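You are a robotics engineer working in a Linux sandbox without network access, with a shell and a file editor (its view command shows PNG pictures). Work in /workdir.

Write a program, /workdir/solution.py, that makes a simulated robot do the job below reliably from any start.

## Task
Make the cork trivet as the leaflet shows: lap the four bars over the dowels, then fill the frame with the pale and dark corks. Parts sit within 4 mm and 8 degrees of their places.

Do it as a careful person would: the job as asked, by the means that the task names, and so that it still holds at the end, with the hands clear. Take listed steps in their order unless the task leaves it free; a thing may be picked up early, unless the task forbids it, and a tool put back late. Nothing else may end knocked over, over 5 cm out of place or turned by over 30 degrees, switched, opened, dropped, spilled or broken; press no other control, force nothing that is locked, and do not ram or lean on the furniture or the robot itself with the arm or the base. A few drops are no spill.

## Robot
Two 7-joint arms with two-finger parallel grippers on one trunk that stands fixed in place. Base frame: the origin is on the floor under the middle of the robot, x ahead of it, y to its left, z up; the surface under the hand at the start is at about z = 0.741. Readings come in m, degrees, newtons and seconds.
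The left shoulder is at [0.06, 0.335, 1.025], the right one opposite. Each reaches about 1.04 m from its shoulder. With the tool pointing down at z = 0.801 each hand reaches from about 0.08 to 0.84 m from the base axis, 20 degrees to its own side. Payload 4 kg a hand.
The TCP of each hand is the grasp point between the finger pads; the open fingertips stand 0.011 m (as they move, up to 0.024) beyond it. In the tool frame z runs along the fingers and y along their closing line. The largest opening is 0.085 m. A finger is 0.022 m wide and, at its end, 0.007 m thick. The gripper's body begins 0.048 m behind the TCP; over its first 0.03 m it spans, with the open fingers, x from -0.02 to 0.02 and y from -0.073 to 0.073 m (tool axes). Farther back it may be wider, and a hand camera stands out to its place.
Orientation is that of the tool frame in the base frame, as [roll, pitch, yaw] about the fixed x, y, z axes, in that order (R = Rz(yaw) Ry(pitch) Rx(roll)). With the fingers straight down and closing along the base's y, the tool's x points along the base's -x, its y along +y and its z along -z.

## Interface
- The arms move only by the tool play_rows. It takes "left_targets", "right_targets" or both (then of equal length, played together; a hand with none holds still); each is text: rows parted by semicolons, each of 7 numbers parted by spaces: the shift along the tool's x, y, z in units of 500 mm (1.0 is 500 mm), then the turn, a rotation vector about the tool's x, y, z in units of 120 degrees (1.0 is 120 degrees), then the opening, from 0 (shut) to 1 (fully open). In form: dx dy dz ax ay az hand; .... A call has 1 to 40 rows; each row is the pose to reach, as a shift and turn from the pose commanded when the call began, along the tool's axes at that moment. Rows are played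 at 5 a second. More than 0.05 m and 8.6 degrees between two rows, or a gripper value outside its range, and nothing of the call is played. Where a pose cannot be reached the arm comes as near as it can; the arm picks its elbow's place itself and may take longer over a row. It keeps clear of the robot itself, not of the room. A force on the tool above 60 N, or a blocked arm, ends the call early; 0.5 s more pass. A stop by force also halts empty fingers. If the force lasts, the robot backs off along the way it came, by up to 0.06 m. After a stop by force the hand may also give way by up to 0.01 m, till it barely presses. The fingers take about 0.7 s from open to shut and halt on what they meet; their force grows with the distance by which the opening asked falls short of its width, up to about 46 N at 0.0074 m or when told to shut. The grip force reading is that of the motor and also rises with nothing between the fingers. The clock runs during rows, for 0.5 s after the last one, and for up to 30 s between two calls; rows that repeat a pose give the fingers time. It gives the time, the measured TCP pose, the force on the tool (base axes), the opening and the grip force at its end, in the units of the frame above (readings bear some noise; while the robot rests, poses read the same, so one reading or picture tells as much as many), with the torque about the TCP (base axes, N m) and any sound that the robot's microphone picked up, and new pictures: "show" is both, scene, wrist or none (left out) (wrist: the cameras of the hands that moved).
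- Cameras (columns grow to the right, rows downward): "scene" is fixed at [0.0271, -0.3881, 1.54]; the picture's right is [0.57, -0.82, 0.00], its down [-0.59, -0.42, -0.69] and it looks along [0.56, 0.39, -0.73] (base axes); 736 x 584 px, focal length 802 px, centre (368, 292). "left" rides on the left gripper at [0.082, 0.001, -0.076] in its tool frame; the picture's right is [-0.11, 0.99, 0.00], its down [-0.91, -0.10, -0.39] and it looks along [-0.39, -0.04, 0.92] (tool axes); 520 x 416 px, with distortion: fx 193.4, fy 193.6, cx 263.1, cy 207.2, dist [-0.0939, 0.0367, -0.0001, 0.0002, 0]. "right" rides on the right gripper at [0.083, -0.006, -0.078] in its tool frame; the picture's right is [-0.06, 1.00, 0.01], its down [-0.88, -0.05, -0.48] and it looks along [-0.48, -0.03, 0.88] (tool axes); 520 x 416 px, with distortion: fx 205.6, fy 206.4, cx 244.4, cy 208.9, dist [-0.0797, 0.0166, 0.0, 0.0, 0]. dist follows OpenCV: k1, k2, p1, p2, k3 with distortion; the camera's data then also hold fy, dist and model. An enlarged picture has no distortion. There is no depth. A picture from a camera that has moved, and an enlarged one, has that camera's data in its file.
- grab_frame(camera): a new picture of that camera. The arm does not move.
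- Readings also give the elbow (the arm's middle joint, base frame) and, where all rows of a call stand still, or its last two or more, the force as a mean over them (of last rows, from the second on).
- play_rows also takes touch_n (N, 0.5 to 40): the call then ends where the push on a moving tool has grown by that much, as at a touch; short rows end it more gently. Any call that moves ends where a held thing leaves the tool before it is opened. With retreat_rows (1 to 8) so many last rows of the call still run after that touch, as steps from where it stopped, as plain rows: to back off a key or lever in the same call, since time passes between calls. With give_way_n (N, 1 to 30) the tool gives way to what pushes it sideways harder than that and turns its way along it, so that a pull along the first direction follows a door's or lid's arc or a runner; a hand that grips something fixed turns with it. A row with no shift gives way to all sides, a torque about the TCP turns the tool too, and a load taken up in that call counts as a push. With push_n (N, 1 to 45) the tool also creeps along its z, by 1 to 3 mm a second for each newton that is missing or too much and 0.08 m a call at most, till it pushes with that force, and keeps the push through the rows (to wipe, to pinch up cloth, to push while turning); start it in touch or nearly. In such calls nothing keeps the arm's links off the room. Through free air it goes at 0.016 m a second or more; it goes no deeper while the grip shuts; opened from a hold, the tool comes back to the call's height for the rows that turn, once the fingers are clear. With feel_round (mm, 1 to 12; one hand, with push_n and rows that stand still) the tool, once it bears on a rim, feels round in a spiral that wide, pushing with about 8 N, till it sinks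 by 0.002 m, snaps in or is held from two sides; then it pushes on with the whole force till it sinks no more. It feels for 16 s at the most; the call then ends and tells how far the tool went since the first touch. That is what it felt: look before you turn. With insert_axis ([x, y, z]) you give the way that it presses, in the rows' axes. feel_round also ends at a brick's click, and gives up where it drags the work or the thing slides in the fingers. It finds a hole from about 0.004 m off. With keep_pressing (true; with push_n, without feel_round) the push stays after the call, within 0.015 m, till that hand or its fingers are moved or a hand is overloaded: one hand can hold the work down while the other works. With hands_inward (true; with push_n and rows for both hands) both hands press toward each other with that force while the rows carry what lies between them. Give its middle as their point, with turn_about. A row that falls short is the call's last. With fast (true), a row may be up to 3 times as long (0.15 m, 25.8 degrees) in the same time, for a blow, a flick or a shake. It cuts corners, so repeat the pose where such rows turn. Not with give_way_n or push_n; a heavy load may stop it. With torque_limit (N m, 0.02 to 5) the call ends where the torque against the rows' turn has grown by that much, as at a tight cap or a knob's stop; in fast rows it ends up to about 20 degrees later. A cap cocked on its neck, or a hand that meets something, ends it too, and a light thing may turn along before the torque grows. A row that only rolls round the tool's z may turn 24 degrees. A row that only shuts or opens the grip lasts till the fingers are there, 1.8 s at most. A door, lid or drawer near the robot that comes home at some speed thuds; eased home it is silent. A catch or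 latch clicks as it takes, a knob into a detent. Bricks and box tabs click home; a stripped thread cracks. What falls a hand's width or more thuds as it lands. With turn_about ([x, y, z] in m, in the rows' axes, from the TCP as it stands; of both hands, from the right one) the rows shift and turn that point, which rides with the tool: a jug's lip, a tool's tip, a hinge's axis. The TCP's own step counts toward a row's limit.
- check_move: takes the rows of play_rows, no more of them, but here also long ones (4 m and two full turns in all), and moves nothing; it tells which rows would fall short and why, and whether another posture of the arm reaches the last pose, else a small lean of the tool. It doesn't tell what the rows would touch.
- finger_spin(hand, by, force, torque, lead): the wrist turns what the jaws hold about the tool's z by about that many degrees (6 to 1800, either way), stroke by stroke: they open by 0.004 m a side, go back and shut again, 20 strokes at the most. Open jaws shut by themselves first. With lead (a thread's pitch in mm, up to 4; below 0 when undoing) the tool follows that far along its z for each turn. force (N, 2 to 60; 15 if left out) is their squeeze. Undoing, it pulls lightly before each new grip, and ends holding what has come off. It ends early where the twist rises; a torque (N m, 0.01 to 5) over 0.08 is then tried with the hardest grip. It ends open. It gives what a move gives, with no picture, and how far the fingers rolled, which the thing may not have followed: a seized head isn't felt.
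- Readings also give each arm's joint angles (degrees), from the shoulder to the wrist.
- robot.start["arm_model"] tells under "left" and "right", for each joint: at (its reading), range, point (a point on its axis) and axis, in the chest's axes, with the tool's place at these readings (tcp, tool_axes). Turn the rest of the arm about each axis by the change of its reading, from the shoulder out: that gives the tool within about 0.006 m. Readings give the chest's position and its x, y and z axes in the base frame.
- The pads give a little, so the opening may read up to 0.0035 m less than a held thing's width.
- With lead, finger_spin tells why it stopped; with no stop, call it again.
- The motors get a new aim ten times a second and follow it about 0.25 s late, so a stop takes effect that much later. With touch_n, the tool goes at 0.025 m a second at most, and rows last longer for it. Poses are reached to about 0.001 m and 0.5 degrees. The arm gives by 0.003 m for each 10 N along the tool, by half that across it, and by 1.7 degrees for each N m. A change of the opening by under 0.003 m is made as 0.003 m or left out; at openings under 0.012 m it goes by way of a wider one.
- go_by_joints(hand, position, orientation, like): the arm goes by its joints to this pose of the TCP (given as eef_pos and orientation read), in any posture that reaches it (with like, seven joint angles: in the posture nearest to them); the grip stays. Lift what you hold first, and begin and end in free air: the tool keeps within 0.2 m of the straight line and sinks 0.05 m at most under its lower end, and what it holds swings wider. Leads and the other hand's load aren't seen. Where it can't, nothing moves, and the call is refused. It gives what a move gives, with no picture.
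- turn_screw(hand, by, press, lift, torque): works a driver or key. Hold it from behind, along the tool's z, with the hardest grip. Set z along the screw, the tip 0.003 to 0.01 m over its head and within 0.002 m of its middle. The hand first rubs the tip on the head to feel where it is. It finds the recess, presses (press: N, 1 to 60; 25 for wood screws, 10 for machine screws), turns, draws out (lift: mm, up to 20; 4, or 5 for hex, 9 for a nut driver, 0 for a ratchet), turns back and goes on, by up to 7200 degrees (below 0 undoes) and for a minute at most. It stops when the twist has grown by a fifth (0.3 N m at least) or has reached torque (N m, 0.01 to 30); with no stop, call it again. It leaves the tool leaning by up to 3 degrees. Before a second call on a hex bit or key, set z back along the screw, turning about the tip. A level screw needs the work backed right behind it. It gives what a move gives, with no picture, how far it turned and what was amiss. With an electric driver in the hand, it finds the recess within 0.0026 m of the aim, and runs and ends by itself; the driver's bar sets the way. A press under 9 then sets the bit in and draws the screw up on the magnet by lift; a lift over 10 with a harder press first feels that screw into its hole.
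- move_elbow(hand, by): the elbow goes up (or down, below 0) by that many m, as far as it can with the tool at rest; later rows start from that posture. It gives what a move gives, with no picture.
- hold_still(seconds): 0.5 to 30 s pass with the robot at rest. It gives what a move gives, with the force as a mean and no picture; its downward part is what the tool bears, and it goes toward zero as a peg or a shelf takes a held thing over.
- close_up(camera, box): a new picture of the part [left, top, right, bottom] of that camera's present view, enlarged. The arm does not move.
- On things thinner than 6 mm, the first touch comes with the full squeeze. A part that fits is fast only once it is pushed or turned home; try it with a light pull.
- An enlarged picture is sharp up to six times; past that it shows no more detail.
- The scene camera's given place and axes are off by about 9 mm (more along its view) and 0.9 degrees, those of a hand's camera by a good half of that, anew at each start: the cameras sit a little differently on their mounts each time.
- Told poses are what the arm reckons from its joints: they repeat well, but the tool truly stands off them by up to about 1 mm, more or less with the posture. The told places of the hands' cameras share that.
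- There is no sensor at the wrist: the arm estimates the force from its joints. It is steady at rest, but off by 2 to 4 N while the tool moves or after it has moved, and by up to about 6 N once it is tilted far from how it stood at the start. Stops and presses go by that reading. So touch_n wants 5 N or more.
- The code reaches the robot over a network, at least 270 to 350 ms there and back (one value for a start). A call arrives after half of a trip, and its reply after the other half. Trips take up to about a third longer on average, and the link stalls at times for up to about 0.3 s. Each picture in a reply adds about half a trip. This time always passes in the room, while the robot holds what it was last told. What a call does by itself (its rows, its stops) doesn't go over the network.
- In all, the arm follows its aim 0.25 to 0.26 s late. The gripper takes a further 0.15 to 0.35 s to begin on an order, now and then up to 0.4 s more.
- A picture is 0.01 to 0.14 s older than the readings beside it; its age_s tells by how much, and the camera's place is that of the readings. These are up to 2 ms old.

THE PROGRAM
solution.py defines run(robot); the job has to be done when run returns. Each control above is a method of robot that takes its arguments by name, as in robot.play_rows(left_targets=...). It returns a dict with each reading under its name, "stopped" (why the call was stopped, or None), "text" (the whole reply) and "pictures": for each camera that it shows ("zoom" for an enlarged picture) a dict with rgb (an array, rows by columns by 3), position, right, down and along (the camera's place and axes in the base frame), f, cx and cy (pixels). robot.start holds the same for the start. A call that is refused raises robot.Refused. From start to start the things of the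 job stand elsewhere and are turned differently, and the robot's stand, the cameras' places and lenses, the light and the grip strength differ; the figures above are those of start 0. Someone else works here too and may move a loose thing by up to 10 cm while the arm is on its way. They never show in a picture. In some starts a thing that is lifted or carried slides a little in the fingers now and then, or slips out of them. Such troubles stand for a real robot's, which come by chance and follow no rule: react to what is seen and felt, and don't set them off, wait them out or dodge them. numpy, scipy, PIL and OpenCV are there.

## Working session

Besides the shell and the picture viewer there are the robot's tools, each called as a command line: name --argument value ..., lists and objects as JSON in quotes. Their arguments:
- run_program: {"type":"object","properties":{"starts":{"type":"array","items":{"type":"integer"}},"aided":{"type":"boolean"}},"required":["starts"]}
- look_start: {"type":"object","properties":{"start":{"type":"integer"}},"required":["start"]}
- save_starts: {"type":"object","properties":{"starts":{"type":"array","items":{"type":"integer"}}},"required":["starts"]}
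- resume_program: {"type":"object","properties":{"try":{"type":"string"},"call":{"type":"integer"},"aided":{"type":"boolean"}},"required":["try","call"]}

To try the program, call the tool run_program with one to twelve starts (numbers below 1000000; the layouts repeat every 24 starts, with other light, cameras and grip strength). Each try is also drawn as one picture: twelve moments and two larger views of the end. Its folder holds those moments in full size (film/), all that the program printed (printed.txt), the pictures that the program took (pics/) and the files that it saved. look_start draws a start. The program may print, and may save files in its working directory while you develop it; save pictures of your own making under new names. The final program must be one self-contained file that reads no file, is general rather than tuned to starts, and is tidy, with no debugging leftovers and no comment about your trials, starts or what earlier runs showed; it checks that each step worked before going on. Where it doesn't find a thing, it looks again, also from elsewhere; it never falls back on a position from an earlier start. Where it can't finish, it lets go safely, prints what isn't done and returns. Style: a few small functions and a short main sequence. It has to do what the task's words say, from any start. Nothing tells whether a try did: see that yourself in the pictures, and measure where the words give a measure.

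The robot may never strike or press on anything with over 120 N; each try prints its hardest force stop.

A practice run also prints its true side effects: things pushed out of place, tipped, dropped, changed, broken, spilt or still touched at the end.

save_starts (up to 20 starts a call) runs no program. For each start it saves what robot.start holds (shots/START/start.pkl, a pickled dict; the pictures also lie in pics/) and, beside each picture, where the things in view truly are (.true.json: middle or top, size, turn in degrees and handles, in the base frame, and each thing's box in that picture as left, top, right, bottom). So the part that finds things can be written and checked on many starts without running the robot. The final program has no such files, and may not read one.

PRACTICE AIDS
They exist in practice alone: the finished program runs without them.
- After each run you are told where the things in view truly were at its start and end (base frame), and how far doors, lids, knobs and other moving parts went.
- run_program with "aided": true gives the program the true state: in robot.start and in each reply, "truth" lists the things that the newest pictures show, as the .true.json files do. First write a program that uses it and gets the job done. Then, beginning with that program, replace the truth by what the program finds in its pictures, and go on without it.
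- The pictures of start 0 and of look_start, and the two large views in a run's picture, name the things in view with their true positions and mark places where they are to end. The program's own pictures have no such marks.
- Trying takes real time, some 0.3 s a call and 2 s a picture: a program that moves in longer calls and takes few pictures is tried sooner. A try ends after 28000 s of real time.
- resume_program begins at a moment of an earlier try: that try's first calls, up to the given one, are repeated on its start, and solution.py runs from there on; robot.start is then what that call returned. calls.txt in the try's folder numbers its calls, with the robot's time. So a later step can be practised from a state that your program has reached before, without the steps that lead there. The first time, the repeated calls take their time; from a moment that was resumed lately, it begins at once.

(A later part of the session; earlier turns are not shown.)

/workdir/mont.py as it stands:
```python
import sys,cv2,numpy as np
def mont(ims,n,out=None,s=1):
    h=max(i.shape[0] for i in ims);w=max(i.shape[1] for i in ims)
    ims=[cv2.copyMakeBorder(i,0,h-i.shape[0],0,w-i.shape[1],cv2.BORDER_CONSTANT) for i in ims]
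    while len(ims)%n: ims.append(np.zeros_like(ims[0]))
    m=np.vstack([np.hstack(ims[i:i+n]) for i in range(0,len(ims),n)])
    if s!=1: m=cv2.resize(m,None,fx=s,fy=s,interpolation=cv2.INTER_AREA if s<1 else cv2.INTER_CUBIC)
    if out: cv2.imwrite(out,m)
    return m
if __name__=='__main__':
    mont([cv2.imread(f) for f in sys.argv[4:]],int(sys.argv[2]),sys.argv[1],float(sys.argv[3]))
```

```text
3
left t 17.7 err [ 0.  -0.7  1.3] [ 0.3 -0.3 -0.1] F [0.2, -1.2, -1.5] w 0.0851 0.0 q [16.7, 39.2, -19.2, 88.1, 20.4, 30.3, 85.5] None
1
left t 21.5 err [-0.7  0.7 -1.4] [-0.1  0.3  0. ] F [0.8, -0.7, 1.8] w 0.0851 0.0 q [12.2, 65.0, -19.6, 33.9, -2.2, 86.4, 63.8] None
-1
left t 24.6 err [ 0.6 -0.2  0.8] [-0.3 -0.3  0. ] F [-0.8, 0.8, 1.1] w 0.0851 0.1 q [39.6, 59.8, -3.2, 35.5, 17.5, 87.5, 42.5] None
left t 28.8 err [ 0.2 -1.   1.4] [-0.1  0.1  0.1] F [0.2, 0.6, 1.4] w 0.0851 0.1 q [-41.7, 9.2, -38.5, 101.6, 6.0, 71.4, 141.6] None
1
right t 32.3 err [ 1.7 -0.9 -0.2] [ 0.1 -0.1 -0.4] F [-0.5, -0.2, 0.4] w 0.0851 0.0 q [11.8, 65.3, -50.0, 34.0, 44.3, 90.0, 142.5] None
2
right t 35.1 err [ 0.  -0.3  0.7] [ 0.1 -0.   0.1] F [-0.4, 0.1, 0.1] w 0.0851 0.1 q [18.0, 49.1, -42.0, 74.8, 61.3, 68.6, 107.5] None
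-4
right t 38.9 err [ 0.2  0.1 -0.1] [-0.2 -0.2  0.1] F [-0.6, -0.2, -0.8] w 0.0851 0.1 q [-6.5, 43.4, -45.1, 87.2, 41.9, 46.7, 79.1] None
-7
right t 42.6 err [-0.9 -0.1 -0.5] [ 0.1  0.1 -0. ] F [0.5, 0.0, 0.4] w 0.0851 0.0 q [-0.2, 68.4, -40.4, 31.1, 17.8, 96.4, 65.0] None
-8
right t 45.8 err [0.5 0.  0.3] [-0.   0.2 -0.2] F [0.6, -0.4, -0.7] w 0.0851 0.1 q [25.4, 61.7, -25.3, 34.5, 34.7, 98.1, 45.8] None

start 30: the program ran to its end; ended at 44 s after 26 calls; force stops 0; side effects: none; picture: runs/006_start30/film.png
truly, at the start (base frame, m): trivet base middle [0.586, 0.082, 0.754], turned -97.0 degrees; teal frame bar middle [0.504, 0.288, 0.75], turned 90.0 degrees; teal frame bar middle [0.645, 0.269, 0.75], turned -105.0 degrees; red frame bar middle [0.565, 0.268, 0.75], turned 78.0 degrees; red frame bar middle [0.707, 0.23, 0.75], turned -80.0 degrees; pale cork middle [0.477, -0.034, 0.754], turned -97.0 degrees; pale cork middle [0.528, -0.127, 0.754], turned -97.0 degrees; dark cork middle [0.661, -0.056, 0.754], turned -97.0 degrees; dark cork middle [0.59, -0.135, 0.754], turned 79.0 degrees; pale cork middle [0.6, -0.049, 0.754], turned -97.0 degrees; pale cork middle [0.651, -0.142, 0.754], turned -97.0 degrees; dark cork middle [0.538, -0.041, 0.754], turned -97.0 degrees; dark cork middle [0.466, -0.12, 0.754], turned -97.0 degrees; towel middle [0.66, -0.349, 0.763], its own corners [[0.531, -0.359, 0.741], [0.637, -0.396, 0.741], [0.768, -0.297, 0.741], [0.704, -0.375, 0.793]], 18% lying open; steel tray middle [0.632, -0.37, 0.747], turned -89.0 degrees; green poster colour jar middle [0.635, 0.396, 0.758], turned -111.0 degrees
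truly, at the end (base frame, m): trivet base middle [0.586, 0.082, 0.754], turned -97.0 degrees; teal frame bar middle [0.504, 0.288, 0.75], turned 90.0 degrees; teal frame bar middle [0.645, 0.269, 0.75], turned -105.0 degrees; red frame bar middle [0.565, 0.268, 0.75], turned 78.0 degrees; red frame bar middle [0.707, 0.23, 0.75], turned -80.0 degrees; pale cork middle [0.477, -0.034, 0.754], turned -97.0 degrees; pale cork middle [0.528, -0.127, 0.754], turned -97.0 degrees; dark cork middle [0.661, -0.056, 0.754], turned -97.0 degrees; dark cork middle [0.59, -0.135, 0.754], turned 79.0 degrees; pale cork middle [0.6, -0.049, 0.754], turned -97.0 degrees; pale cork middle [0.651, -0.142, 0.754], turned -97.0 degrees; dark cork middle [0.538, -0.041, 0.754], turned -97.0 degrees; dark cork middle [0.466, -0.12, 0.754], turned -97.0 degrees; project board middle [0.586, 0.082, 0.74], turned -97.0 degrees; trivet leaflet middle [0.887, 0.064, 0.866], turned -86.0 degrees; paint caddy middle [0.465, 0.537, 0.748], turned -46.0 degrees
left t 1.9 err [0.2 0.1 0. ] [-0.  0.  0.] F [-1.1, 0.1, 0.2] w 0.0852 0.0 q [-23.3, 30.1, -56.8, 76.9, 31.8, 74.8, 147.4] None
right t 3.9 err [-0.2  0.  -0.1] [-0.  -0.1 -0.1] F [-1.5, 1.0, 0.8] w 0.0852 0.1 q [-19.4, 27.2, -48.1, 77.2, 26.3, 72.7, 151.2] None
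right t 7.2 err [ 0.8 -0.3  0.7] [0.1 0.1 0.2] F [-0.7, 1.8, 0.0] w 0.0852 0.2 q [-44.0, 9.6, -41.1, 101.5, 6.6, 71.4, 141.4] None
-7
left t 9.9 err [ 0.  -0.   0.1] [-0.1  0.1 -0.2] F [0.4, 1.0, 0.9] w 0.0852 0.1 q [13.3, 65.0, -43.9, 33.1, 37.6, 96.7, 144.5] None
-6
left t 12.6 err [-0.3  0.1  0.3] [ 0.1 -0.2 -0.1] F [-1.3, -0.4, 0.3] w 0.0852 0.0 q [20.3, 47.8, -37.9, 73.0, 52.0, 73.8, 113.3] None
-10
left t 16.1 err [-0.6 -0.1 -0.4] [0.  0.3 0.1] F [0.5, -0.2, 0.6] w 0.0852 0.0 q [-3.8, 39.3, -39.6, 88.1, 31.2, 51.2, 85.5] None
-10
left t 19.5 err [ 0.2  0.  -0.3] [ 0.  -0.3  0.2] F [0.5, 0.5, -0.2] w 0.0852 0.0 q [-2.2, 61.3, -32.8, 45.0, 10.1, 91.2, 65.6] None
-10
left t 22.4 err [ 0.  -0.1  0.6] [-0.2  0.1  0.1] F [-0.5, 0.0, 0.1] w 0.0852 0.0 q [25.4, 54.0, -19.6, 49.9, 27.7, 91.9, 43.3] None
left t 26.2 err [ 0.  -0.8  1.6] [0.4 0.  0.1] F [0.2, -0.5, 0.9] w 0.0852 0.0 q [-54.1, 12.1, -54.9, 101.3, 10.7, 72.0, 136.4] None
4
right t 30.1 err [ 0.1 -0.2 -0.3] [-0.2 -0.1 -0. ] F [-0.6, 0.6, 1.2] w 0.0852 0.0 q [26.6, 64.1, -38.7, 31.4, 34.9, 86.4, 134.4] None
5
right t 32.8 err [-0.  -0.1 -0.4] [0.5 0.1 0.2] F [-2.5, 2.2, 0.3] w 0.0852 0.0 q [36.4, 45.7, -26.9, 74.7, 52.4, 58.6, 99.6] None
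-1
right t 36.5 err [-0.2 -0.1  0.1] [-0.5 -0.1 -0.2] F [-3.2, 2.4, 0.7] w 0.0852 0.2 q [13.8, 40.1, -30.3, 87.7, 29.8, 38.3, 74.9] None
-4
right t 40.1 err [-0.4 -0.   0.2] [0.  0.2 0.2] F [0.3, 2.3, 1.1] w 0.0852 0.1 q [15.1, 66.2, -28.2, 31.5, 6.5, 93.0, 55.9] None
-5
right t 43.2 err [0.6 0.1 0.1] [-0.  -0.1 -0.2] F [-0.2, 0.2, 0.3] w 0.0852 0.0 q [41.5, 59.9, -12.9, 35.5, 25.0, 93.0, 35.6] None

start 31: the program ran to its end; ended at 49 s after 26 calls; force stops 0; side effects: none; picture: runs/006_start31/film.png
truly, at the start (base frame, m): trivet base middle [0.676, 0.02, 0.751], turned -103.0 degrees; teal frame bar middle [0.616, 0.215, 0.748], turned 66.0 degrees; teal frame bar middle [0.74, 0.185, 0.748], turned 79.0 degrees; red frame bar middle [0.688, 0.202, 0.748], turned -120.0 degrees; red frame bar middle [0.804, 0.136, 0.748], turned -124.0 degrees; pale cork middle [0.562, -0.076, 0.751], turned -103.0 degrees; pale cork middle [0.603, -0.168, 0.751], turned -103.0 degrees; dark cork middle [0.736, -0.115, 0.751], turned -103.0 degrees; dark cork middle [0.66, -0.181, 0.751], turned -103.0 degrees; pale cork middle [0.678, -0.102, 0.751], turned -103.0 degrees; pale cork middle [0.717, -0.201, 0.751], turned 74.0 degrees; dark cork middle [0.62, -0.089, 0.751], turned -103.0 degrees; dark cork middle [0.545, -0.155, 0.751], turned -103.0 degrees; towel middle [0.644, -0.411, 0.758], its own corners [[0.527, -0.384, 0.739], [0.609, -0.446, 0.739], [0.776, -0.395, 0.745], [0.682, -0.456, 0.763]], 19% lying open
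truly, at the end (base frame, m): trivet base middle [0.676, 0.02, 0.751], turned -103.0 degrees; teal frame bar middle [0.616, 0.215, 0.748], turned 66.0 degrees; teal frame bar middle [0.74, 0.185, 0.748], turned 79.0 degrees; red frame bar middle [0.688, 0.202, 0.748], turned -120.0 degrees; red frame bar middle [0.804, 0.136, 0.748], turned -124.0 degrees; pale cork middle [0.562, -0.076, 0.751], turned -103.0 degrees; pale cork middle [0.603, -0.168, 0.751], turned -103.0 degrees; dark cork middle [0.736, -0.115, 0.751], turned -103.0 degrees; dark cork middle [0.66, -0.181, 0.751], turned -103.0 degrees; pale cork middle [0.678, -0.102, 0.751], turned -103.0 degrees; pale cork middle [0.717, -0.201, 0.751], turned 74.0 degrees; dark cork middle [0.62, -0.089, 0.751], turned -103.0 degrees; dark cork middle [0.545, -0.155, 0.751], turned -103.0 degrees; project board middle [0.676, 0.02, 0.739], turned -103.0 degrees; trivet leaflet middle [0.979, -0.035, 0.86], turned -102.0 degrees; green poster colour jar middle [0.827, 0.299, 0.758], turned -107.0 degrees
left t 2.3 err [-0.3  0.2 -0.1] [ 0.   0.1 -0.2] F [0.5, -1.0, 0.1] w 0.0852 0.0 q [-11.0, 23.7, -32.4, 77.4, 17.3, 70.5, 158.2] None
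right t 4.7 err [ 0.  -0.6  0. ] [-0.1  0.1 -0.1] F [-0.7, -0.6, -0.1] w 0.0852 0.0 q [-22.5, 29.6, -55.0, 76.8, 30.8, 74.6, 148.0] None
right t 8.4 err [ 0.4  0.9 -0.8] [-0.   0.   0.2] F [1.2, -1.5, 0.3] w 0.0852 0.1 q [-51.3, 11.3, -50.6, 101.7, 9.1, 71.3, 138.4] None
8
left t 11.4 err [ 1.   0.8 -0.1] [ 0.2 -0.1  0.2] F [1.1, -1.2, -0.2] w 0.0852 0.0 q [17.7, 61.3, -27.2, 34.6, 24.6, 79.3, 146.9] None
9
left t 14.4 err [-0.2 -0.4  0.2] [-0.1  0.1 -0.1] F [0.1, -2.3, -1.4] w 0.0852 0.1 q [34.2, 44.2, -11.5, 75.7, 44.8, 49.8, 112.3] None
3
left t 18.3 err [0.2 0.2 0.3] [-0.  -0.3 -0.1] F [0.2, -1.7, -0.9] w 0.0852 0.1 q [9.0, 38.7, -19.0, 88.5, 18.9, 30.1, 94.4] None
0
left t 22.3 err [-0.3  0.1 -0.5] [0.  0.1 0.3] F [-0.2, 0.2, 0.7] w 0.0852 0.1 q [5.5, 65.9, -18.2, 31.0, -2.9, 89.0, 71.1] None
-2
left t 25.8 err [-0.2 -0.   0.6] [-0.2  0.2 -0. ] F [0.3, -0.1, -1.1] w 0.0852 0.0 q [32.3, 61.0, -2.3, 32.1, 16.4, 90.7, 51.3] None
left t 29.9 err [ 0.1 -0.1  0.5] [-0.  -0.1  0.2] F [0.3, -0.4, -0.7] w 0.0852 0.0 q [-38.5, 8.6, -34.4, 101.9, 5.1, 71.0, 142.6] None
10
right t 33.9 err [ 1.  -1.2  0.8] [ 0.1 -0.1 -0.2] F [1.0, -0.9, -0.1] w 0.0852 0.1 q [16.7, 63.6, -43.1, 35.0, 39.5, 79.4, 139.8] None
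10
right t 36.8 err [-0.2 -0.2  1.4] [0.  0.1 0.2] F [0.1, -1.6, -0.4] w 0.0852 0.1 q [27.1, 48.3, -30.5, 73.7, 60.5, 57.2, 102.5] None
5
right t 40.9 err [ 0.   0.5 -0.3] [-0.2 -0.1 -0.1] F [0.4, 0.4, -0.6] w 0.0852 0.1 q [3.4, 42.8, -34.3, 88.5, 40.9, 31.8, 74.3] None
2
right t 44.7 err [-1.1 -0.2 -0.3] [0.4 0.2 0.1] F [0.8, -0.2, 1.4] w 0.0852 0.0 q [4.6, 67.8, -37.1, 31.7, 13.5, 86.9, 63.3] None
0
right t 48.0 err [ 0.7  0.3 -0.5] [-0.2 -0.2 -0.3] F [-0.2, -0.5, 0.8] w 0.0852 0.0 q [31.6, 62.1, -19.4, 32.3, 32.1, 90.3, 42.5] None

start 32: the program ran to its end; ended at 46 s after 26 calls; force stops 0; side effects: none; picture: runs/006_start32/film.png
truly, at the start (base frame, m): trivet base middle [0.609, 0.053, 0.756], turned -96.0 degrees; teal frame bar middle [0.536, 0.25, 0.753], turned 69.0 degrees; teal frame bar middle [0.648, 0.239, 0.753], turned -94.0 degrees; red frame bar middle [0.596, 0.239, 0.753], turned -97.0 degrees; red frame bar middle [0.723, 0.197, 0.753], turned -83.0 degrees; pale cork middle [0.499, -0.059, 0.756], turned -96.0 degrees; pale cork middle [0.554, -0.148, 0.756], turned -96.0 degrees; dark cork middle [0.691, -0.079, 0.756], turned -96.0 degrees; dark cork middle [0.619, -0.155, 0.756], turned -96.0 degrees; pale cork middle [0.627, -0.072, 0.756], turned -96.0 degrees; pale cork middle [0.683, -0.161, 0.756], turned -96.0 degrees; dark cork middle [0.563, -0.065, 0.756], turned -96.0 degrees; dark cork middle [0.49, -0.141, 0.756], turned -96.0 degrees; green poster colour jar middle [0.659, 0.38, 0.763], turned -74.0 degrees; project board middle [0.609, 0.053, 0.743], turned -96.0 degrees; paint caddy middle [0.532, 0.492, 0.752], turned -86.0 degrees
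truly, at the end (base frame, m): trivet base middle [0.609, 0.053, 0.756], turned -96.0 degrees; teal frame bar middle [0.536, 0.25, 0.753], turned 69.0 degrees; teal frame bar middle [0.648, 0.239, 0.753], turned -94.0 degrees; red frame bar middle [0.596, 0.239, 0.753], turned -97.0 degrees; red frame bar middle [0.723, 0.197, 0.753], turned -83.0 degrees; pale cork middle [0.499, -0.059, 0.756], turned -96.0 degrees; pale cork middle [0.554, -0.148, 0.756], turned -96.0 degrees; dark cork middle [0.691, -0.079, 0.756], turned -96.0 degrees; dark cork middle [0.619, -0.155, 0.756], turned -96.0 degrees; pale cork middle [0.627, -0.072, 0.756], turned -96.0 degrees; pale cork middle [0.683, -0.161, 0.756], turned -96.0 degrees; dark cork middle [0.563, -0.065, 0.756], turned -96.0 degrees; dark cork middle [0.49, -0.141, 0.756], turned -96.0 degrees; project board middle [0.609, 0.053, 0.743], turned -96.0 degrees; trivet leaflet middle [0.914, 0.047, 0.877], turned -88.0 degrees; paint caddy middle [0.532, 0.492, 0.752], turned -86.0 degrees
left t 1.9 err [0.2 0.6 0. ] [-0.  -0.1 -0.2] F [-1.8, 0.0, -1.2] w 0.0853 0.1 q [-13.9, 24.5, -37.4, 77.5, 20.1, 70.8, 156.1] None
right t 4.2 err [-0.3 -0.3 -0.5] [-0.   0.1  0.1] F [-0.3, -1.0, 1.8] w 0.0853 0.0 q [-23.6, 30.4, -57.5, 77.0, 32.3, 75.1, 147.1] None
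right t 7.8 err [0.6 0.9 0.5] [ 0.   0.  -0.2] F [0.4, -0.2, 1.8] w 0.0853 0.0 q [-53.6, 12.0, -53.9, 101.4, 10.1, 71.7, 137.0] None
-2
left t 10.8 err [ 0.1 -0.1 -0.4] [ 0.1 -0.2  0.1] F [-2.1, -1.0, -1.9] w 0.0853 0.0 q [17.6, 62.3, -30.4, 33.7, 26.5, 89.7, 146.0] None
-1
left t 13.6 err [0.8 0.1 1.3] [-0.3  0.4  0.2] F [0.5, -0.5, -3.1] w 0.0853 0.1 q [29.7, 44.6, -20.5, 73.0, 42.3, 63.1, 116.6] None
-6
left t 17.1 err [ 0.2 -0.1 -0.3] [ 0.3 -0.1 -0.2] F [-1.3, -0.1, -1.0] w 0.0853 0.1 q [7.2, 37.0, -22.9, 87.2, 19.0, 43.2, 94.1] None
-9
left t 20.9 err [-1.1  0.  -0.6] [ 0.3 -0.  -0.2] F [-0.5, -1.7, 0.7] w 0.0853 0.1 q [5.7, 64.9, -18.2, 33.1, -0.9, 96.5, 69.6] None
-10
left t 23.9 err [ 1.3 -0.4  1.1] [-0.2  0.1  0.3] F [0.0, -0.5, -1.4] w 0.0853 0.2 q [31.8, 59.5, -4.6, 35.7, 17.2, 96.7, 50.4] None
left t 27.9 err [-1.   0.7 -1.1] [ 0.1 -0.1  0.1] F [-0.6, -0.9, -3.1] w 0.0853 0.0 q [-45.5, 9.6, -42.7, 102.1, 6.9, 70.9, 140.9] None
5
right t 31.9 err [-0.6  0.7 -0.1] [ 0.2 -0.   0.1] F [0.0, 1.2, 1.2] w 0.0853 0.1 q [22.7, 64.0, -44.4, 32.8, 39.7, 86.2, 135.1] None
6
right t 34.7 err [-0.1 -0.5  0.9] [ 0.   0.1 -0.2] F [0.8, -1.5, 1.6] w 0.0853 0.0 q [30.9, 47.4, -34.6, 74.2, 59.1, 62.9, 98.4] None
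1
right t 38.5 err [ 0.3 -0.3 -0.2] [-0.1 -0.2  0.4] F [-0.1, -0.8, 0.4] w 0.0853 0.1 q [5.9, 41.3, -38.4, 89.0, 39.0, 38.1, 71.4] None
-2
right t 42.4 err [-1.2  0.1 -0.5] [-0.2  0.2 -0.1] F [-1.0, -1.0, 0.8] w 0.0853 0.1 q [9.4, 66.3, -36.5, 33.5, 13.6, 90.6, 56.8] None
-4
right t 45.4 err [0.9 0.2 0. ] [ 0.2 -0.  -0.3] F [1.4, -0.2, -0.1] w 0.0853 0.0 q [36.2, 60.8, -20.5, 33.8, 31.5, 94.2, 37.5] None

start 33: the program ran to its end; ended at 45 s after 26 calls; force stops 0; side effects: none; picture: runs/006_start33/film.png
truly, at the start (base frame, m): trivet base middle [0.62, -0.028, 0.75], turned -86.0 degrees; teal frame bar middle [0.5, 0.15, 0.747], turned -83.0 degrees; teal frame bar middle [0.639, 0.131, 0.747], turned -103.0 degrees; red frame bar middle [0.588, 0.135, 0.747], turned 78.0 degrees; red frame bar middle [0.703, 0.132, 0.747], turned 88.0 degrees; pale cork middle [0.542, -0.157, 0.75], turned -86.0 degrees; pale cork middle [0.664, -0.231, 0.75], turned -86.0 degrees; dark cork middle [0.715, -0.133, 0.75], turned -84.0 degrees; dark cork middle [0.606, -0.236, 0.75], turned -86.0 degrees; pale cork middle [0.657, -0.148, 0.75], turned -86.0 degrees; pale cork middle [0.723, -0.227, 0.75], turned -87.0 degrees; dark cork middle [0.6, -0.152, 0.75], turned -86.0 degrees; dark cork middle [0.549, -0.24, 0.75], turned -87.0 degrees; green poster colour jar middle [0.63, 0.308, 0.756], turned -132.0 degrees; towel middle [0.62, -0.462, 0.759], its own corners [[0.5, -0.461, 0.739], [0.592, -0.511, 0.739], [0.748, -0.426, 0.764], [0.637, -0.497, 0.78]], 19% lying open; project board middle [0.62, -0.028, 0.738], turned -86.0 degrees
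truly, at the end (base frame, m): trivet base middle [0.62, -0.028, 0.75], turned -86.0 degrees; teal frame bar middle [0.5, 0.15, 0.747], turned -83.0 degrees; teal frame bar middle [0.639, 0.131, 0.747], turned -103.0 degrees; red frame bar middle [0.588, 0.135, 0.747], turned 78.0 degrees; red frame bar middle [0.703, 0.132, 0.747], turned 88.0 degrees; pale cork middle [0.542, -0.157, 0.75], turned -86.0 degrees; pale cork middle [0.664, -0.231, 0.75], turned -86.0 degrees; dark cork middle [0.715, -0.133, 0.75], turned -84.0 degrees; dark cork middle [0.606, -0.236, 0.75], turned -86.0 degrees; pale cork middle [0.657, -0.148, 0.75], turned -86.0 degrees; pale cork middle [0.723, -0.227, 0.75], turned -87.0 degrees; dark cork middle [0.6, -0.152, 0.75], turned -86.0 degrees; dark cork middle [0.549, -0.24, 0.75], turned -87.0 degrees; project board middle [0.62, -0.028, 0.738], turned -86.0 degrees; trivet leaflet middle [0.912, -0.076, 0.858], turned -93.0 degrees; paint caddy middle [0.546, 0.418, 0.746], turned -111.0 degrees
left t 2.3 err [-0.4  0.3 -0.3] [-0.1 -0.   0.2] F [0.4, 0.0, -0.7] w 0.0853 0.1 q [-2.9, 21.7, -19.3, 77.9, 10.9, 69.1, 162.7] None
right t 4.5 err [ 0.4 -0.1  0.1] [0.  0.1 0. ] F [-0.2, -0.9, -0.6] w 0.0853 0.1 q [-26.6, 33.9, -66.2, 76.7, 38.5, 78.1, 142.6] None
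right t 7.8 err [-0.5  0.  -0.5] [ 0.  -0.1  0.1] F [1.0, 2.3, -0.2] w 0.0853 0.1 q [-63.7, 16.9, -69.5, 101.7, 16.5, 72.8, 130.1] None
5
left t 10.8 err [-0.7 -0.3 -0.1] [ 0.3  0.1 -0.1] F [0.1, 0.9, -0.5] w 0.0853 0.1 q [25.3, 60.6, -18.1, 35.1, 16.1, 81.0, 144.4] None
5
left t 13.5 err [-0.   0.2  0.1] [-0.1 -0.2 -0.1] F [0.5, 0.7, -0.5] w 0.0853 0.1 q [44.4, 43.8, -2.0, 74.4, 33.2, 50.6, 115.5] None
0
left t 17.2 err [0.3 0.  0.3] [-0.  -0.2  0.1] F [-0.4, -0.1, -1.8] w 0.0853 0.0 q [19.9, 36.9, -9.5, 89.4, 6.2, 32.1, 98.9] None
-4
left t 20.8 err [-0.3  0.1 -0.4] [ 0.   0.3 -0.1] F [0.3, 0.5, 0.4] w 0.0853 0.0 q [14.4, 65.1, -5.1, 31.8, -13.5, 93.0, 68.6] None
-6
left t 23.9 err [-0.7 -0.5  0.3] [-0.3 -0.2  0. ] F [-0.1, 2.3, 0.1] w 0.0853 0.0 q [41.3, 60.5, 9.7, 34.0, 6.2, 92.4, 48.8] None
left t 27.9 err [1.2 0.4 2. ] [0.1 0.2 0.1] F [-1.0, 0.6, -0.4] w 0.0853 0.0 q [-24.3, 7.4, -17.9, 101.8, 2.5, 71.4, 145.7] None
1
right t 31.5 err [ 0.4 -0.2 -0.2] [-0.2 -0.1 -0.1] F [0.2, -0.8, -0.5] w 0.0853 0.0 q [15.2, 66.2, -50.2, 33.0, 45.1, 90.1, 139.9] None
2
right t 34.2 err [ 0.3 -0.5  1. ] [ 0.3 -0.1  0.3] F [0.8, 1.4, -0.2] w 0.0853 0.0 q [20.5, 49.9, -42.4, 74.2, 61.9, 68.4, 104.9] None
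-4
right t 37.9 err [-0.4 -0.  -0. ] [-0.1  0.2 -0.1] F [-1.8, 1.7, -0.2] w 0.0853 0.0 q [-4.4, 45.0, -46.8, 86.7, 43.7, 47.4, 75.1] None
-7
right t 41.5 err [-0.8 -0.1  0.1] [ 0.1  0.2 -0.2] F [0.1, 1.9, -0.5] w 0.0853 0.1 q [2.0, 68.5, -42.1, 32.8, 19.3, 95.1, 61.3] None
-9
right t 44.6 err [ 0.5 -0.2 -0.7] [-0.1 -0.  -0.2] F [1.7, 0.2, 0.9] w 0.0853 0.1 q [28.2, 63.0, -26.6, 33.0, 36.2, 99.3, 43.3] None

start 34: the program ran to its end; ended at 46 s after 26 calls; force stops 0; side effects: none; picture: runs/006_start34/film.png
truly, at the start (base frame, m): trivet base middle [0.611, -0.007, 0.752], turned -82.0 degrees; teal frame bar middle [0.502, 0.147, 0.749], turned -82.0 degrees; teal frame bar middle [0.616, 0.163, 0.749], turned -82.0 degrees; red frame bar middle [0.559, 0.155, 0.749], turned -82.0 degrees; red frame bar middle [0.673, 0.171, 0.749], turned -82.0 degrees; pale cork middle [0.542, -0.137, 0.752], turned -82.0 degrees; pale cork middle [0.668, -0.202, 0.752], turned -82.0 degrees; dark cork middle [0.611, -0.222, 0.752], turned -87.0 degrees; dark cork middle [0.599, -0.129, 0.752], turned -82.0 degrees; pale cork middle [0.725, -0.194, 0.752], turned -82.0 degrees; pale cork middle [0.553, -0.218, 0.752], turned 98.0 degrees; dark cork middle [0.713, -0.113, 0.752], turned -82.0 degrees; dark cork middle [0.656, -0.121, 0.752], turned -83.0 degrees; project board middle [0.611, -0.007, 0.739], turned -82.0 degrees; green poster colour jar middle [0.647, 0.329, 0.758], turned -81.0 degrees; towel middle [0.681, -0.4, 0.761], its own corners [[0.553, -0.406, 0.74], [0.658, -0.441, 0.74], [0.803, -0.353, 0.736], [0.74, -0.424, 0.767]], 19% lying open
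truly, at the end (base frame, m): trivet base middle [0.611, -0.007, 0.752], turned -82.0 degrees; teal frame bar middle [0.502, 0.147, 0.749], turned -82.0 degrees; teal frame bar middle [0.616, 0.163, 0.749], turned -82.0 degrees; red frame bar middle [0.559, 0.155, 0.749], turned -82.0 degrees; red frame bar middle [0.673, 0.171, 0.749], turned -82.0 degrees; pale cork middle [0.542, -0.137, 0.752], turned -82.0 degrees; pale cork middle [0.668, -0.202, 0.752], turned -82.0 degrees; dark cork middle [0.611, -0.222, 0.752], turned -87.0 degrees; dark cork middle [0.599, -0.129, 0.752], turned -82.0 degrees; pale cork middle [0.725, -0.194, 0.752], turned -82.0 degrees; pale cork middle [0.553, -0.218, 0.752], turned 98.0 degrees; dark cork middle [0.713, -0.113, 0.752], turned -82.0 degrees; dark cork middle [0.656, -0.121, 0.752], turned -83.0 degrees; project board middle [0.611, -0.007, 0.739], turned -82.0 degrees; trivet leaflet middle [0.888, 0.048, 0.861], turned -92.0 degrees; paint caddy middle [0.539, 0.42, 0.747], turned -94.0 degrees
left t 2.2 err [-0.4  0.1  0.1] [-0.1  0.3 -0.1] F [0.1, -0.5, -1.2] w 0.0852 0.1 q [-14.1, 24.9, -37.9, 77.0, 20.1, 71.4, 156.0] None
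right t 4.2 err [ 0.3  0.3 -0.1] [-0.1  0.  -0. ] F [-0.5, -1.8, -0.5] w 0.0852 0.1 q [-26.9, 34.3, -67.2, 76.8, 39.3, 78.3, 142.1] None
right t 7.7 err [-0.5  0.   0.1] [ 0.2 -0.1  0.1] F [2.2, 0.3, -0.1] w 0.0852 0.1 q [-64.4, 17.8, -71.1, 101.4, 17.3, 73.4, 129.2] None
2
left t 10.7 err [ 1.   0.8 -0.2] [ 0.3 -0.4  0.2] F [0.3, -1.2, -0.8] w 0.0852 0.1 q [21.8, 62.4, -30.7, 33.8, 27.6, 85.6, 141.5] None
3
left t 13.6 err [ 0.9 -0.2  0.7] [-0.5  0.2  0. ] F [-1.5, 0.2, 0.0] w 0.0852 0.0 q [34.6, 44.6, -19.1, 74.3, 44.8, 57.9, 109.7] None
-3
left t 17.3 err [-0.  -0.3  0.9] [ 0.1 -0.2 -0. ] F [-1.1, -0.1, -0.3] w 0.0852 0.1 q [11.6, 38.2, -23.0, 87.1, 20.6, 39.1, 88.5] None
-6
left t 21.1 err [ 0.1  0.6 -0.4] [0.2 0.4 0.1] F [0.7, 0.1, -1.4] w 0.0852 0.0 q [10.3, 66.5, -19.6, 30.1, -0.3, 95.4, 64.8] None
-7
left t 24.3 err [-0.8 -0.1  0.3] [-0.3 -0.2 -0.4] F [-0.2, -1.1, -0.1] w 0.0852 0.1 q [36.4, 59.3, -5.2, 36.5, 18.4, 92.9, 45.4] None
left t 28.3 err [-1.7 -2.2  1.8] [ 0.3 -0.1  0.3] F [-0.8, -0.7, -0.9] w 0.0852 0.1 q [-46.8, 9.6, -45.0, 101.8, 7.6, 71.4, 139.4] None
0
right t 32.0 err [ 0.9 -1.4 -1.5] [-0.1  0.1 -0.2] F [1.3, 0.6, -0.5] w 0.0852 0.0 q [17.7, 66.4, -50.5, 31.2, 45.1, 92.5, 138.5] None
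1
right t 34.8 err [-0.5  0.4  0.6] [ 0.1 -0.   0.1] F [-0.3, -2.0, -0.7] w 0.0852 0.1 q [22.9, 50.1, -43.2, 73.2, 61.3, 70.6, 103.4] None
-4
right t 38.6 err [ 0.8  0.5 -0.1] [-0.3 -0.   0. ] F [0.1, 0.3, -0.5] w 0.0852 0.1 q [-2.0, 44.3, -47.5, 87.2, 44.2, 48.0, 71.9] None
-6
right t 42.4 err [-1.3 -0.2 -0.8] [ 0.1  0.2 -0. ] F [0.0, 1.1, 0.6] w 0.0852 0.0 q [3.8, 67.3, -43.1, 34.5, 19.5, 94.0, 58.3] None
-8
right t 45.6 err [ 0.6 -0.7  0.8] [ 0.   0.  -0.1] F [0.2, -0.9, -0.3] w 0.0852 0.0 q [30.6, 62.3, -27.4, 33.5, 36.6, 98.8, 40.2] None

start 35: the program ran to its end; ended at 45 s after 26 calls; force stops 0; side effects: none; picture: runs/006_start35/film.png
truly, at the start (base frame, m): trivet base middle [0.626, 0.128, 0.752], turned -78.0 degrees; teal frame bar middle [0.49, 0.317, 0.749], turned -102.0 degrees; teal frame bar middle [0.608, 0.332, 0.749], turned -83.0 degrees; red frame bar middle [0.564, 0.322, 0.749], turned 88.0 degrees; red frame bar middle [0.693, 0.319, 0.749], turned 89.0 degrees; pale cork middle [0.565, -0.021, 0.752], turned -78.0 degrees; pale cork middle [0.643, -0.097, 0.752], turned 102.0 degrees; dark cork middle [0.742, 0.016, 0.752], turned -78.0 degrees; dark cork middle [0.701, -0.085, 0.752], turned 102.0 degrees; pale cork middle [0.683, 0.004, 0.752], turned -78.0 degrees; pale cork middle [0.76, -0.073, 0.752], turned 102.0 degrees; dark cork middle [0.624, -0.009, 0.752], turned -78.0 degrees; dark cork middle [0.581, -0.098, 0.752], turned 104.0 degrees; project board middle [0.626, 0.128, 0.739], turned -78.0 degrees
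truly, at the end (base frame, m): trivet base middle [0.626, 0.128, 0.752], turned -78.0 degrees; teal frame bar middle [0.49, 0.317, 0.749], turned -102.0 degrees; teal frame bar middle [0.608, 0.332, 0.749], turned -83.0 degrees; red frame bar middle [0.564, 0.322, 0.749], turned 88.0 degrees; red frame bar middle [0.693, 0.319, 0.749], turned 89.0 degrees; pale cork middle [0.565, -0.021, 0.752], turned -78.0 degrees; pale cork middle [0.643, -0.097, 0.752], turned 102.0 degrees; dark cork middle [0.742, 0.016, 0.752], turned -78.0 degrees; dark cork middle [0.701, -0.085, 0.752], turned 102.0 degrees; pale cork middle [0.683, 0.004, 0.752], turned -78.0 degrees; pale cork middle [0.76, -0.073, 0.752], turned 102.0 degrees; dark cork middle [0.624, -0.009, 0.752], turned -78.0 degrees; dark cork middle [0.581, -0.098, 0.752], turned 104.0 degrees; project board middle [0.626, 0.128, 0.739], turned -78.0 degrees; trivet leaflet middle [0.902, 0.115, 0.873], turned -80.0 degrees; paint caddy middle [0.422, 0.542, 0.747], turned -77.0 degrees
left t 2.1 err [-0.1  0.3 -0.2] [ 0.2  0.1 -0.1] F [-1.7, 0.0, 3.2] w 0.0853 0.1 q [-27.3, 35.1, -68.8, 76.7, 40.6, 79.2, 141.3] None
right t 4.3 err [-0.7 -0.4 -0.2] [-0.1 -0.   0.1] F [-0.3, 0.6, 0.8] w 0.0853 0.1 q [-13.4, 24.4, -36.6, 77.5, 19.6, 70.8, 156.4] None
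right t 8.0 err [-0.3  0.8 -0.1] [ 0.1 -0.1 -0.1] F [0.8, 0.3, -0.9] w 0.0853 0.1 q [-32.7, 7.9, -27.4, 102.2, 3.7, 70.8, 144.1] None
-4
left t 10.6 err [ 0.9 -0.4  1.1] [-0.1 -0.3 -0. ] F [-2.1, -0.5, 2.9] w 0.0853 0.0 q [7.5, 67.1, -52.9, 31.9, 46.6, 95.8, 147.6] None
-3
left t 13.4 err [ 0.2 -0.1  0.6] [-0.3  0.  -0. ] F [-2.4, 0.9, 4.8] w 0.0853 0.1 q [11.6, 52.0, -47.2, 72.0, 61.2, 75.8, 114.2] None
-8
left t 16.9 err [-0.3 -0.4  0.2] [0.5 0.1 0.1] F [-1.2, -0.5, 4.5] w 0.0853 0.0 q [-13.4, 45.8, -51.2, 85.0, 44.5, 55.1, 82.6] None
-10
left t 20.6 err [-0.4 -0.4 -0.7] [-0.5  0.1 -0.3] F [-1.0, -2.6, 1.5] w 0.0853 0.2 q [-7.2, 69.1, -44.8, 33.1, 21.6, 98.1, 69.2] None
-10
left t 23.8 err [ 0.6 -0.2  0.5] [ 0.4 -0.1  0.2] F [0.6, 0.2, 4.4] w 0.0853 0.1 q [17.5, 60.4, -30.1, 40.0, 37.9, 98.0, 48.5] None
left t 27.5 err [-0.5 -0.3 -1.2] [-0.2 -0.2  0.2] F [-1.5, 0.0, 3.8] w 0.0853 0.1 q [-64.5, 17.5, -70.8, 101.7, 17.0, 72.8, 129.3] None
11
right t 31.6 err [ 0.7 -0.2  0.4] [ 0.2  0.1 -0.2] F [0.2, 0.3, -1.0] w 0.0853 0.0 q [28.4, 63.2, -32.0, 32.4, 29.3, 77.6, 134.7] None
12
right t 34.4 err [-0.2 -0.7 -0.2] [-0.2  0.2  0. ] F [0.6, -1.3, 0.1] w 0.0853 0.1 q [43.6, 45.8, -14.4, 75.0, 50.4, 47.9, 97.2] None
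6
right t 38.1 err [ 0.1  0.4 -0.1] [0.  0.  0.3] F [0.8, 0.8, -0.5] w 0.0853 0.1 q [19.5, 41.4, -22.2, 88.1, 26.2, 26.5, 76.4] None
4
right t 41.8 err [-1.  -0.   0.1] [ 0.1 -0.3 -0.1] F [0.8, -0.5, -0.4] w 0.0853 0.1 q [16.5, 64.6, -24.7, 35.4, 1.9, 82.0, 57.1] None
2
right t 44.7 err [1.  0.2 0.2] [-0.3  0.2 -0.1] F [1.5, 0.8, 0.1] w 0.0853 0.1 q [44.2, 61.3, -7.1, 33.0, 21.4, 86.7, 36.0] None
```

```bash
cd /workdir
python3 - <<'E'
import pickle,cv2
from mont import mont
ims=[];im2=[]
for s in range(24,36):
    S=pickle.load(open(f'runs/006_start{s}/log.pkl','rb'))
    ims+=[S[k]['pic']['rgb'][:300,:,::-1] for k in(0,1)]
    im2+=[S[k]['pic']['rgb'][...,::-1] for k in(2+s%5,7+s%5)]
mont(ims,4,'tmp/m1.png',0.85);mont(im2,6,'tmp/m2.png',0.55)
E
```

```text
(no output)
```

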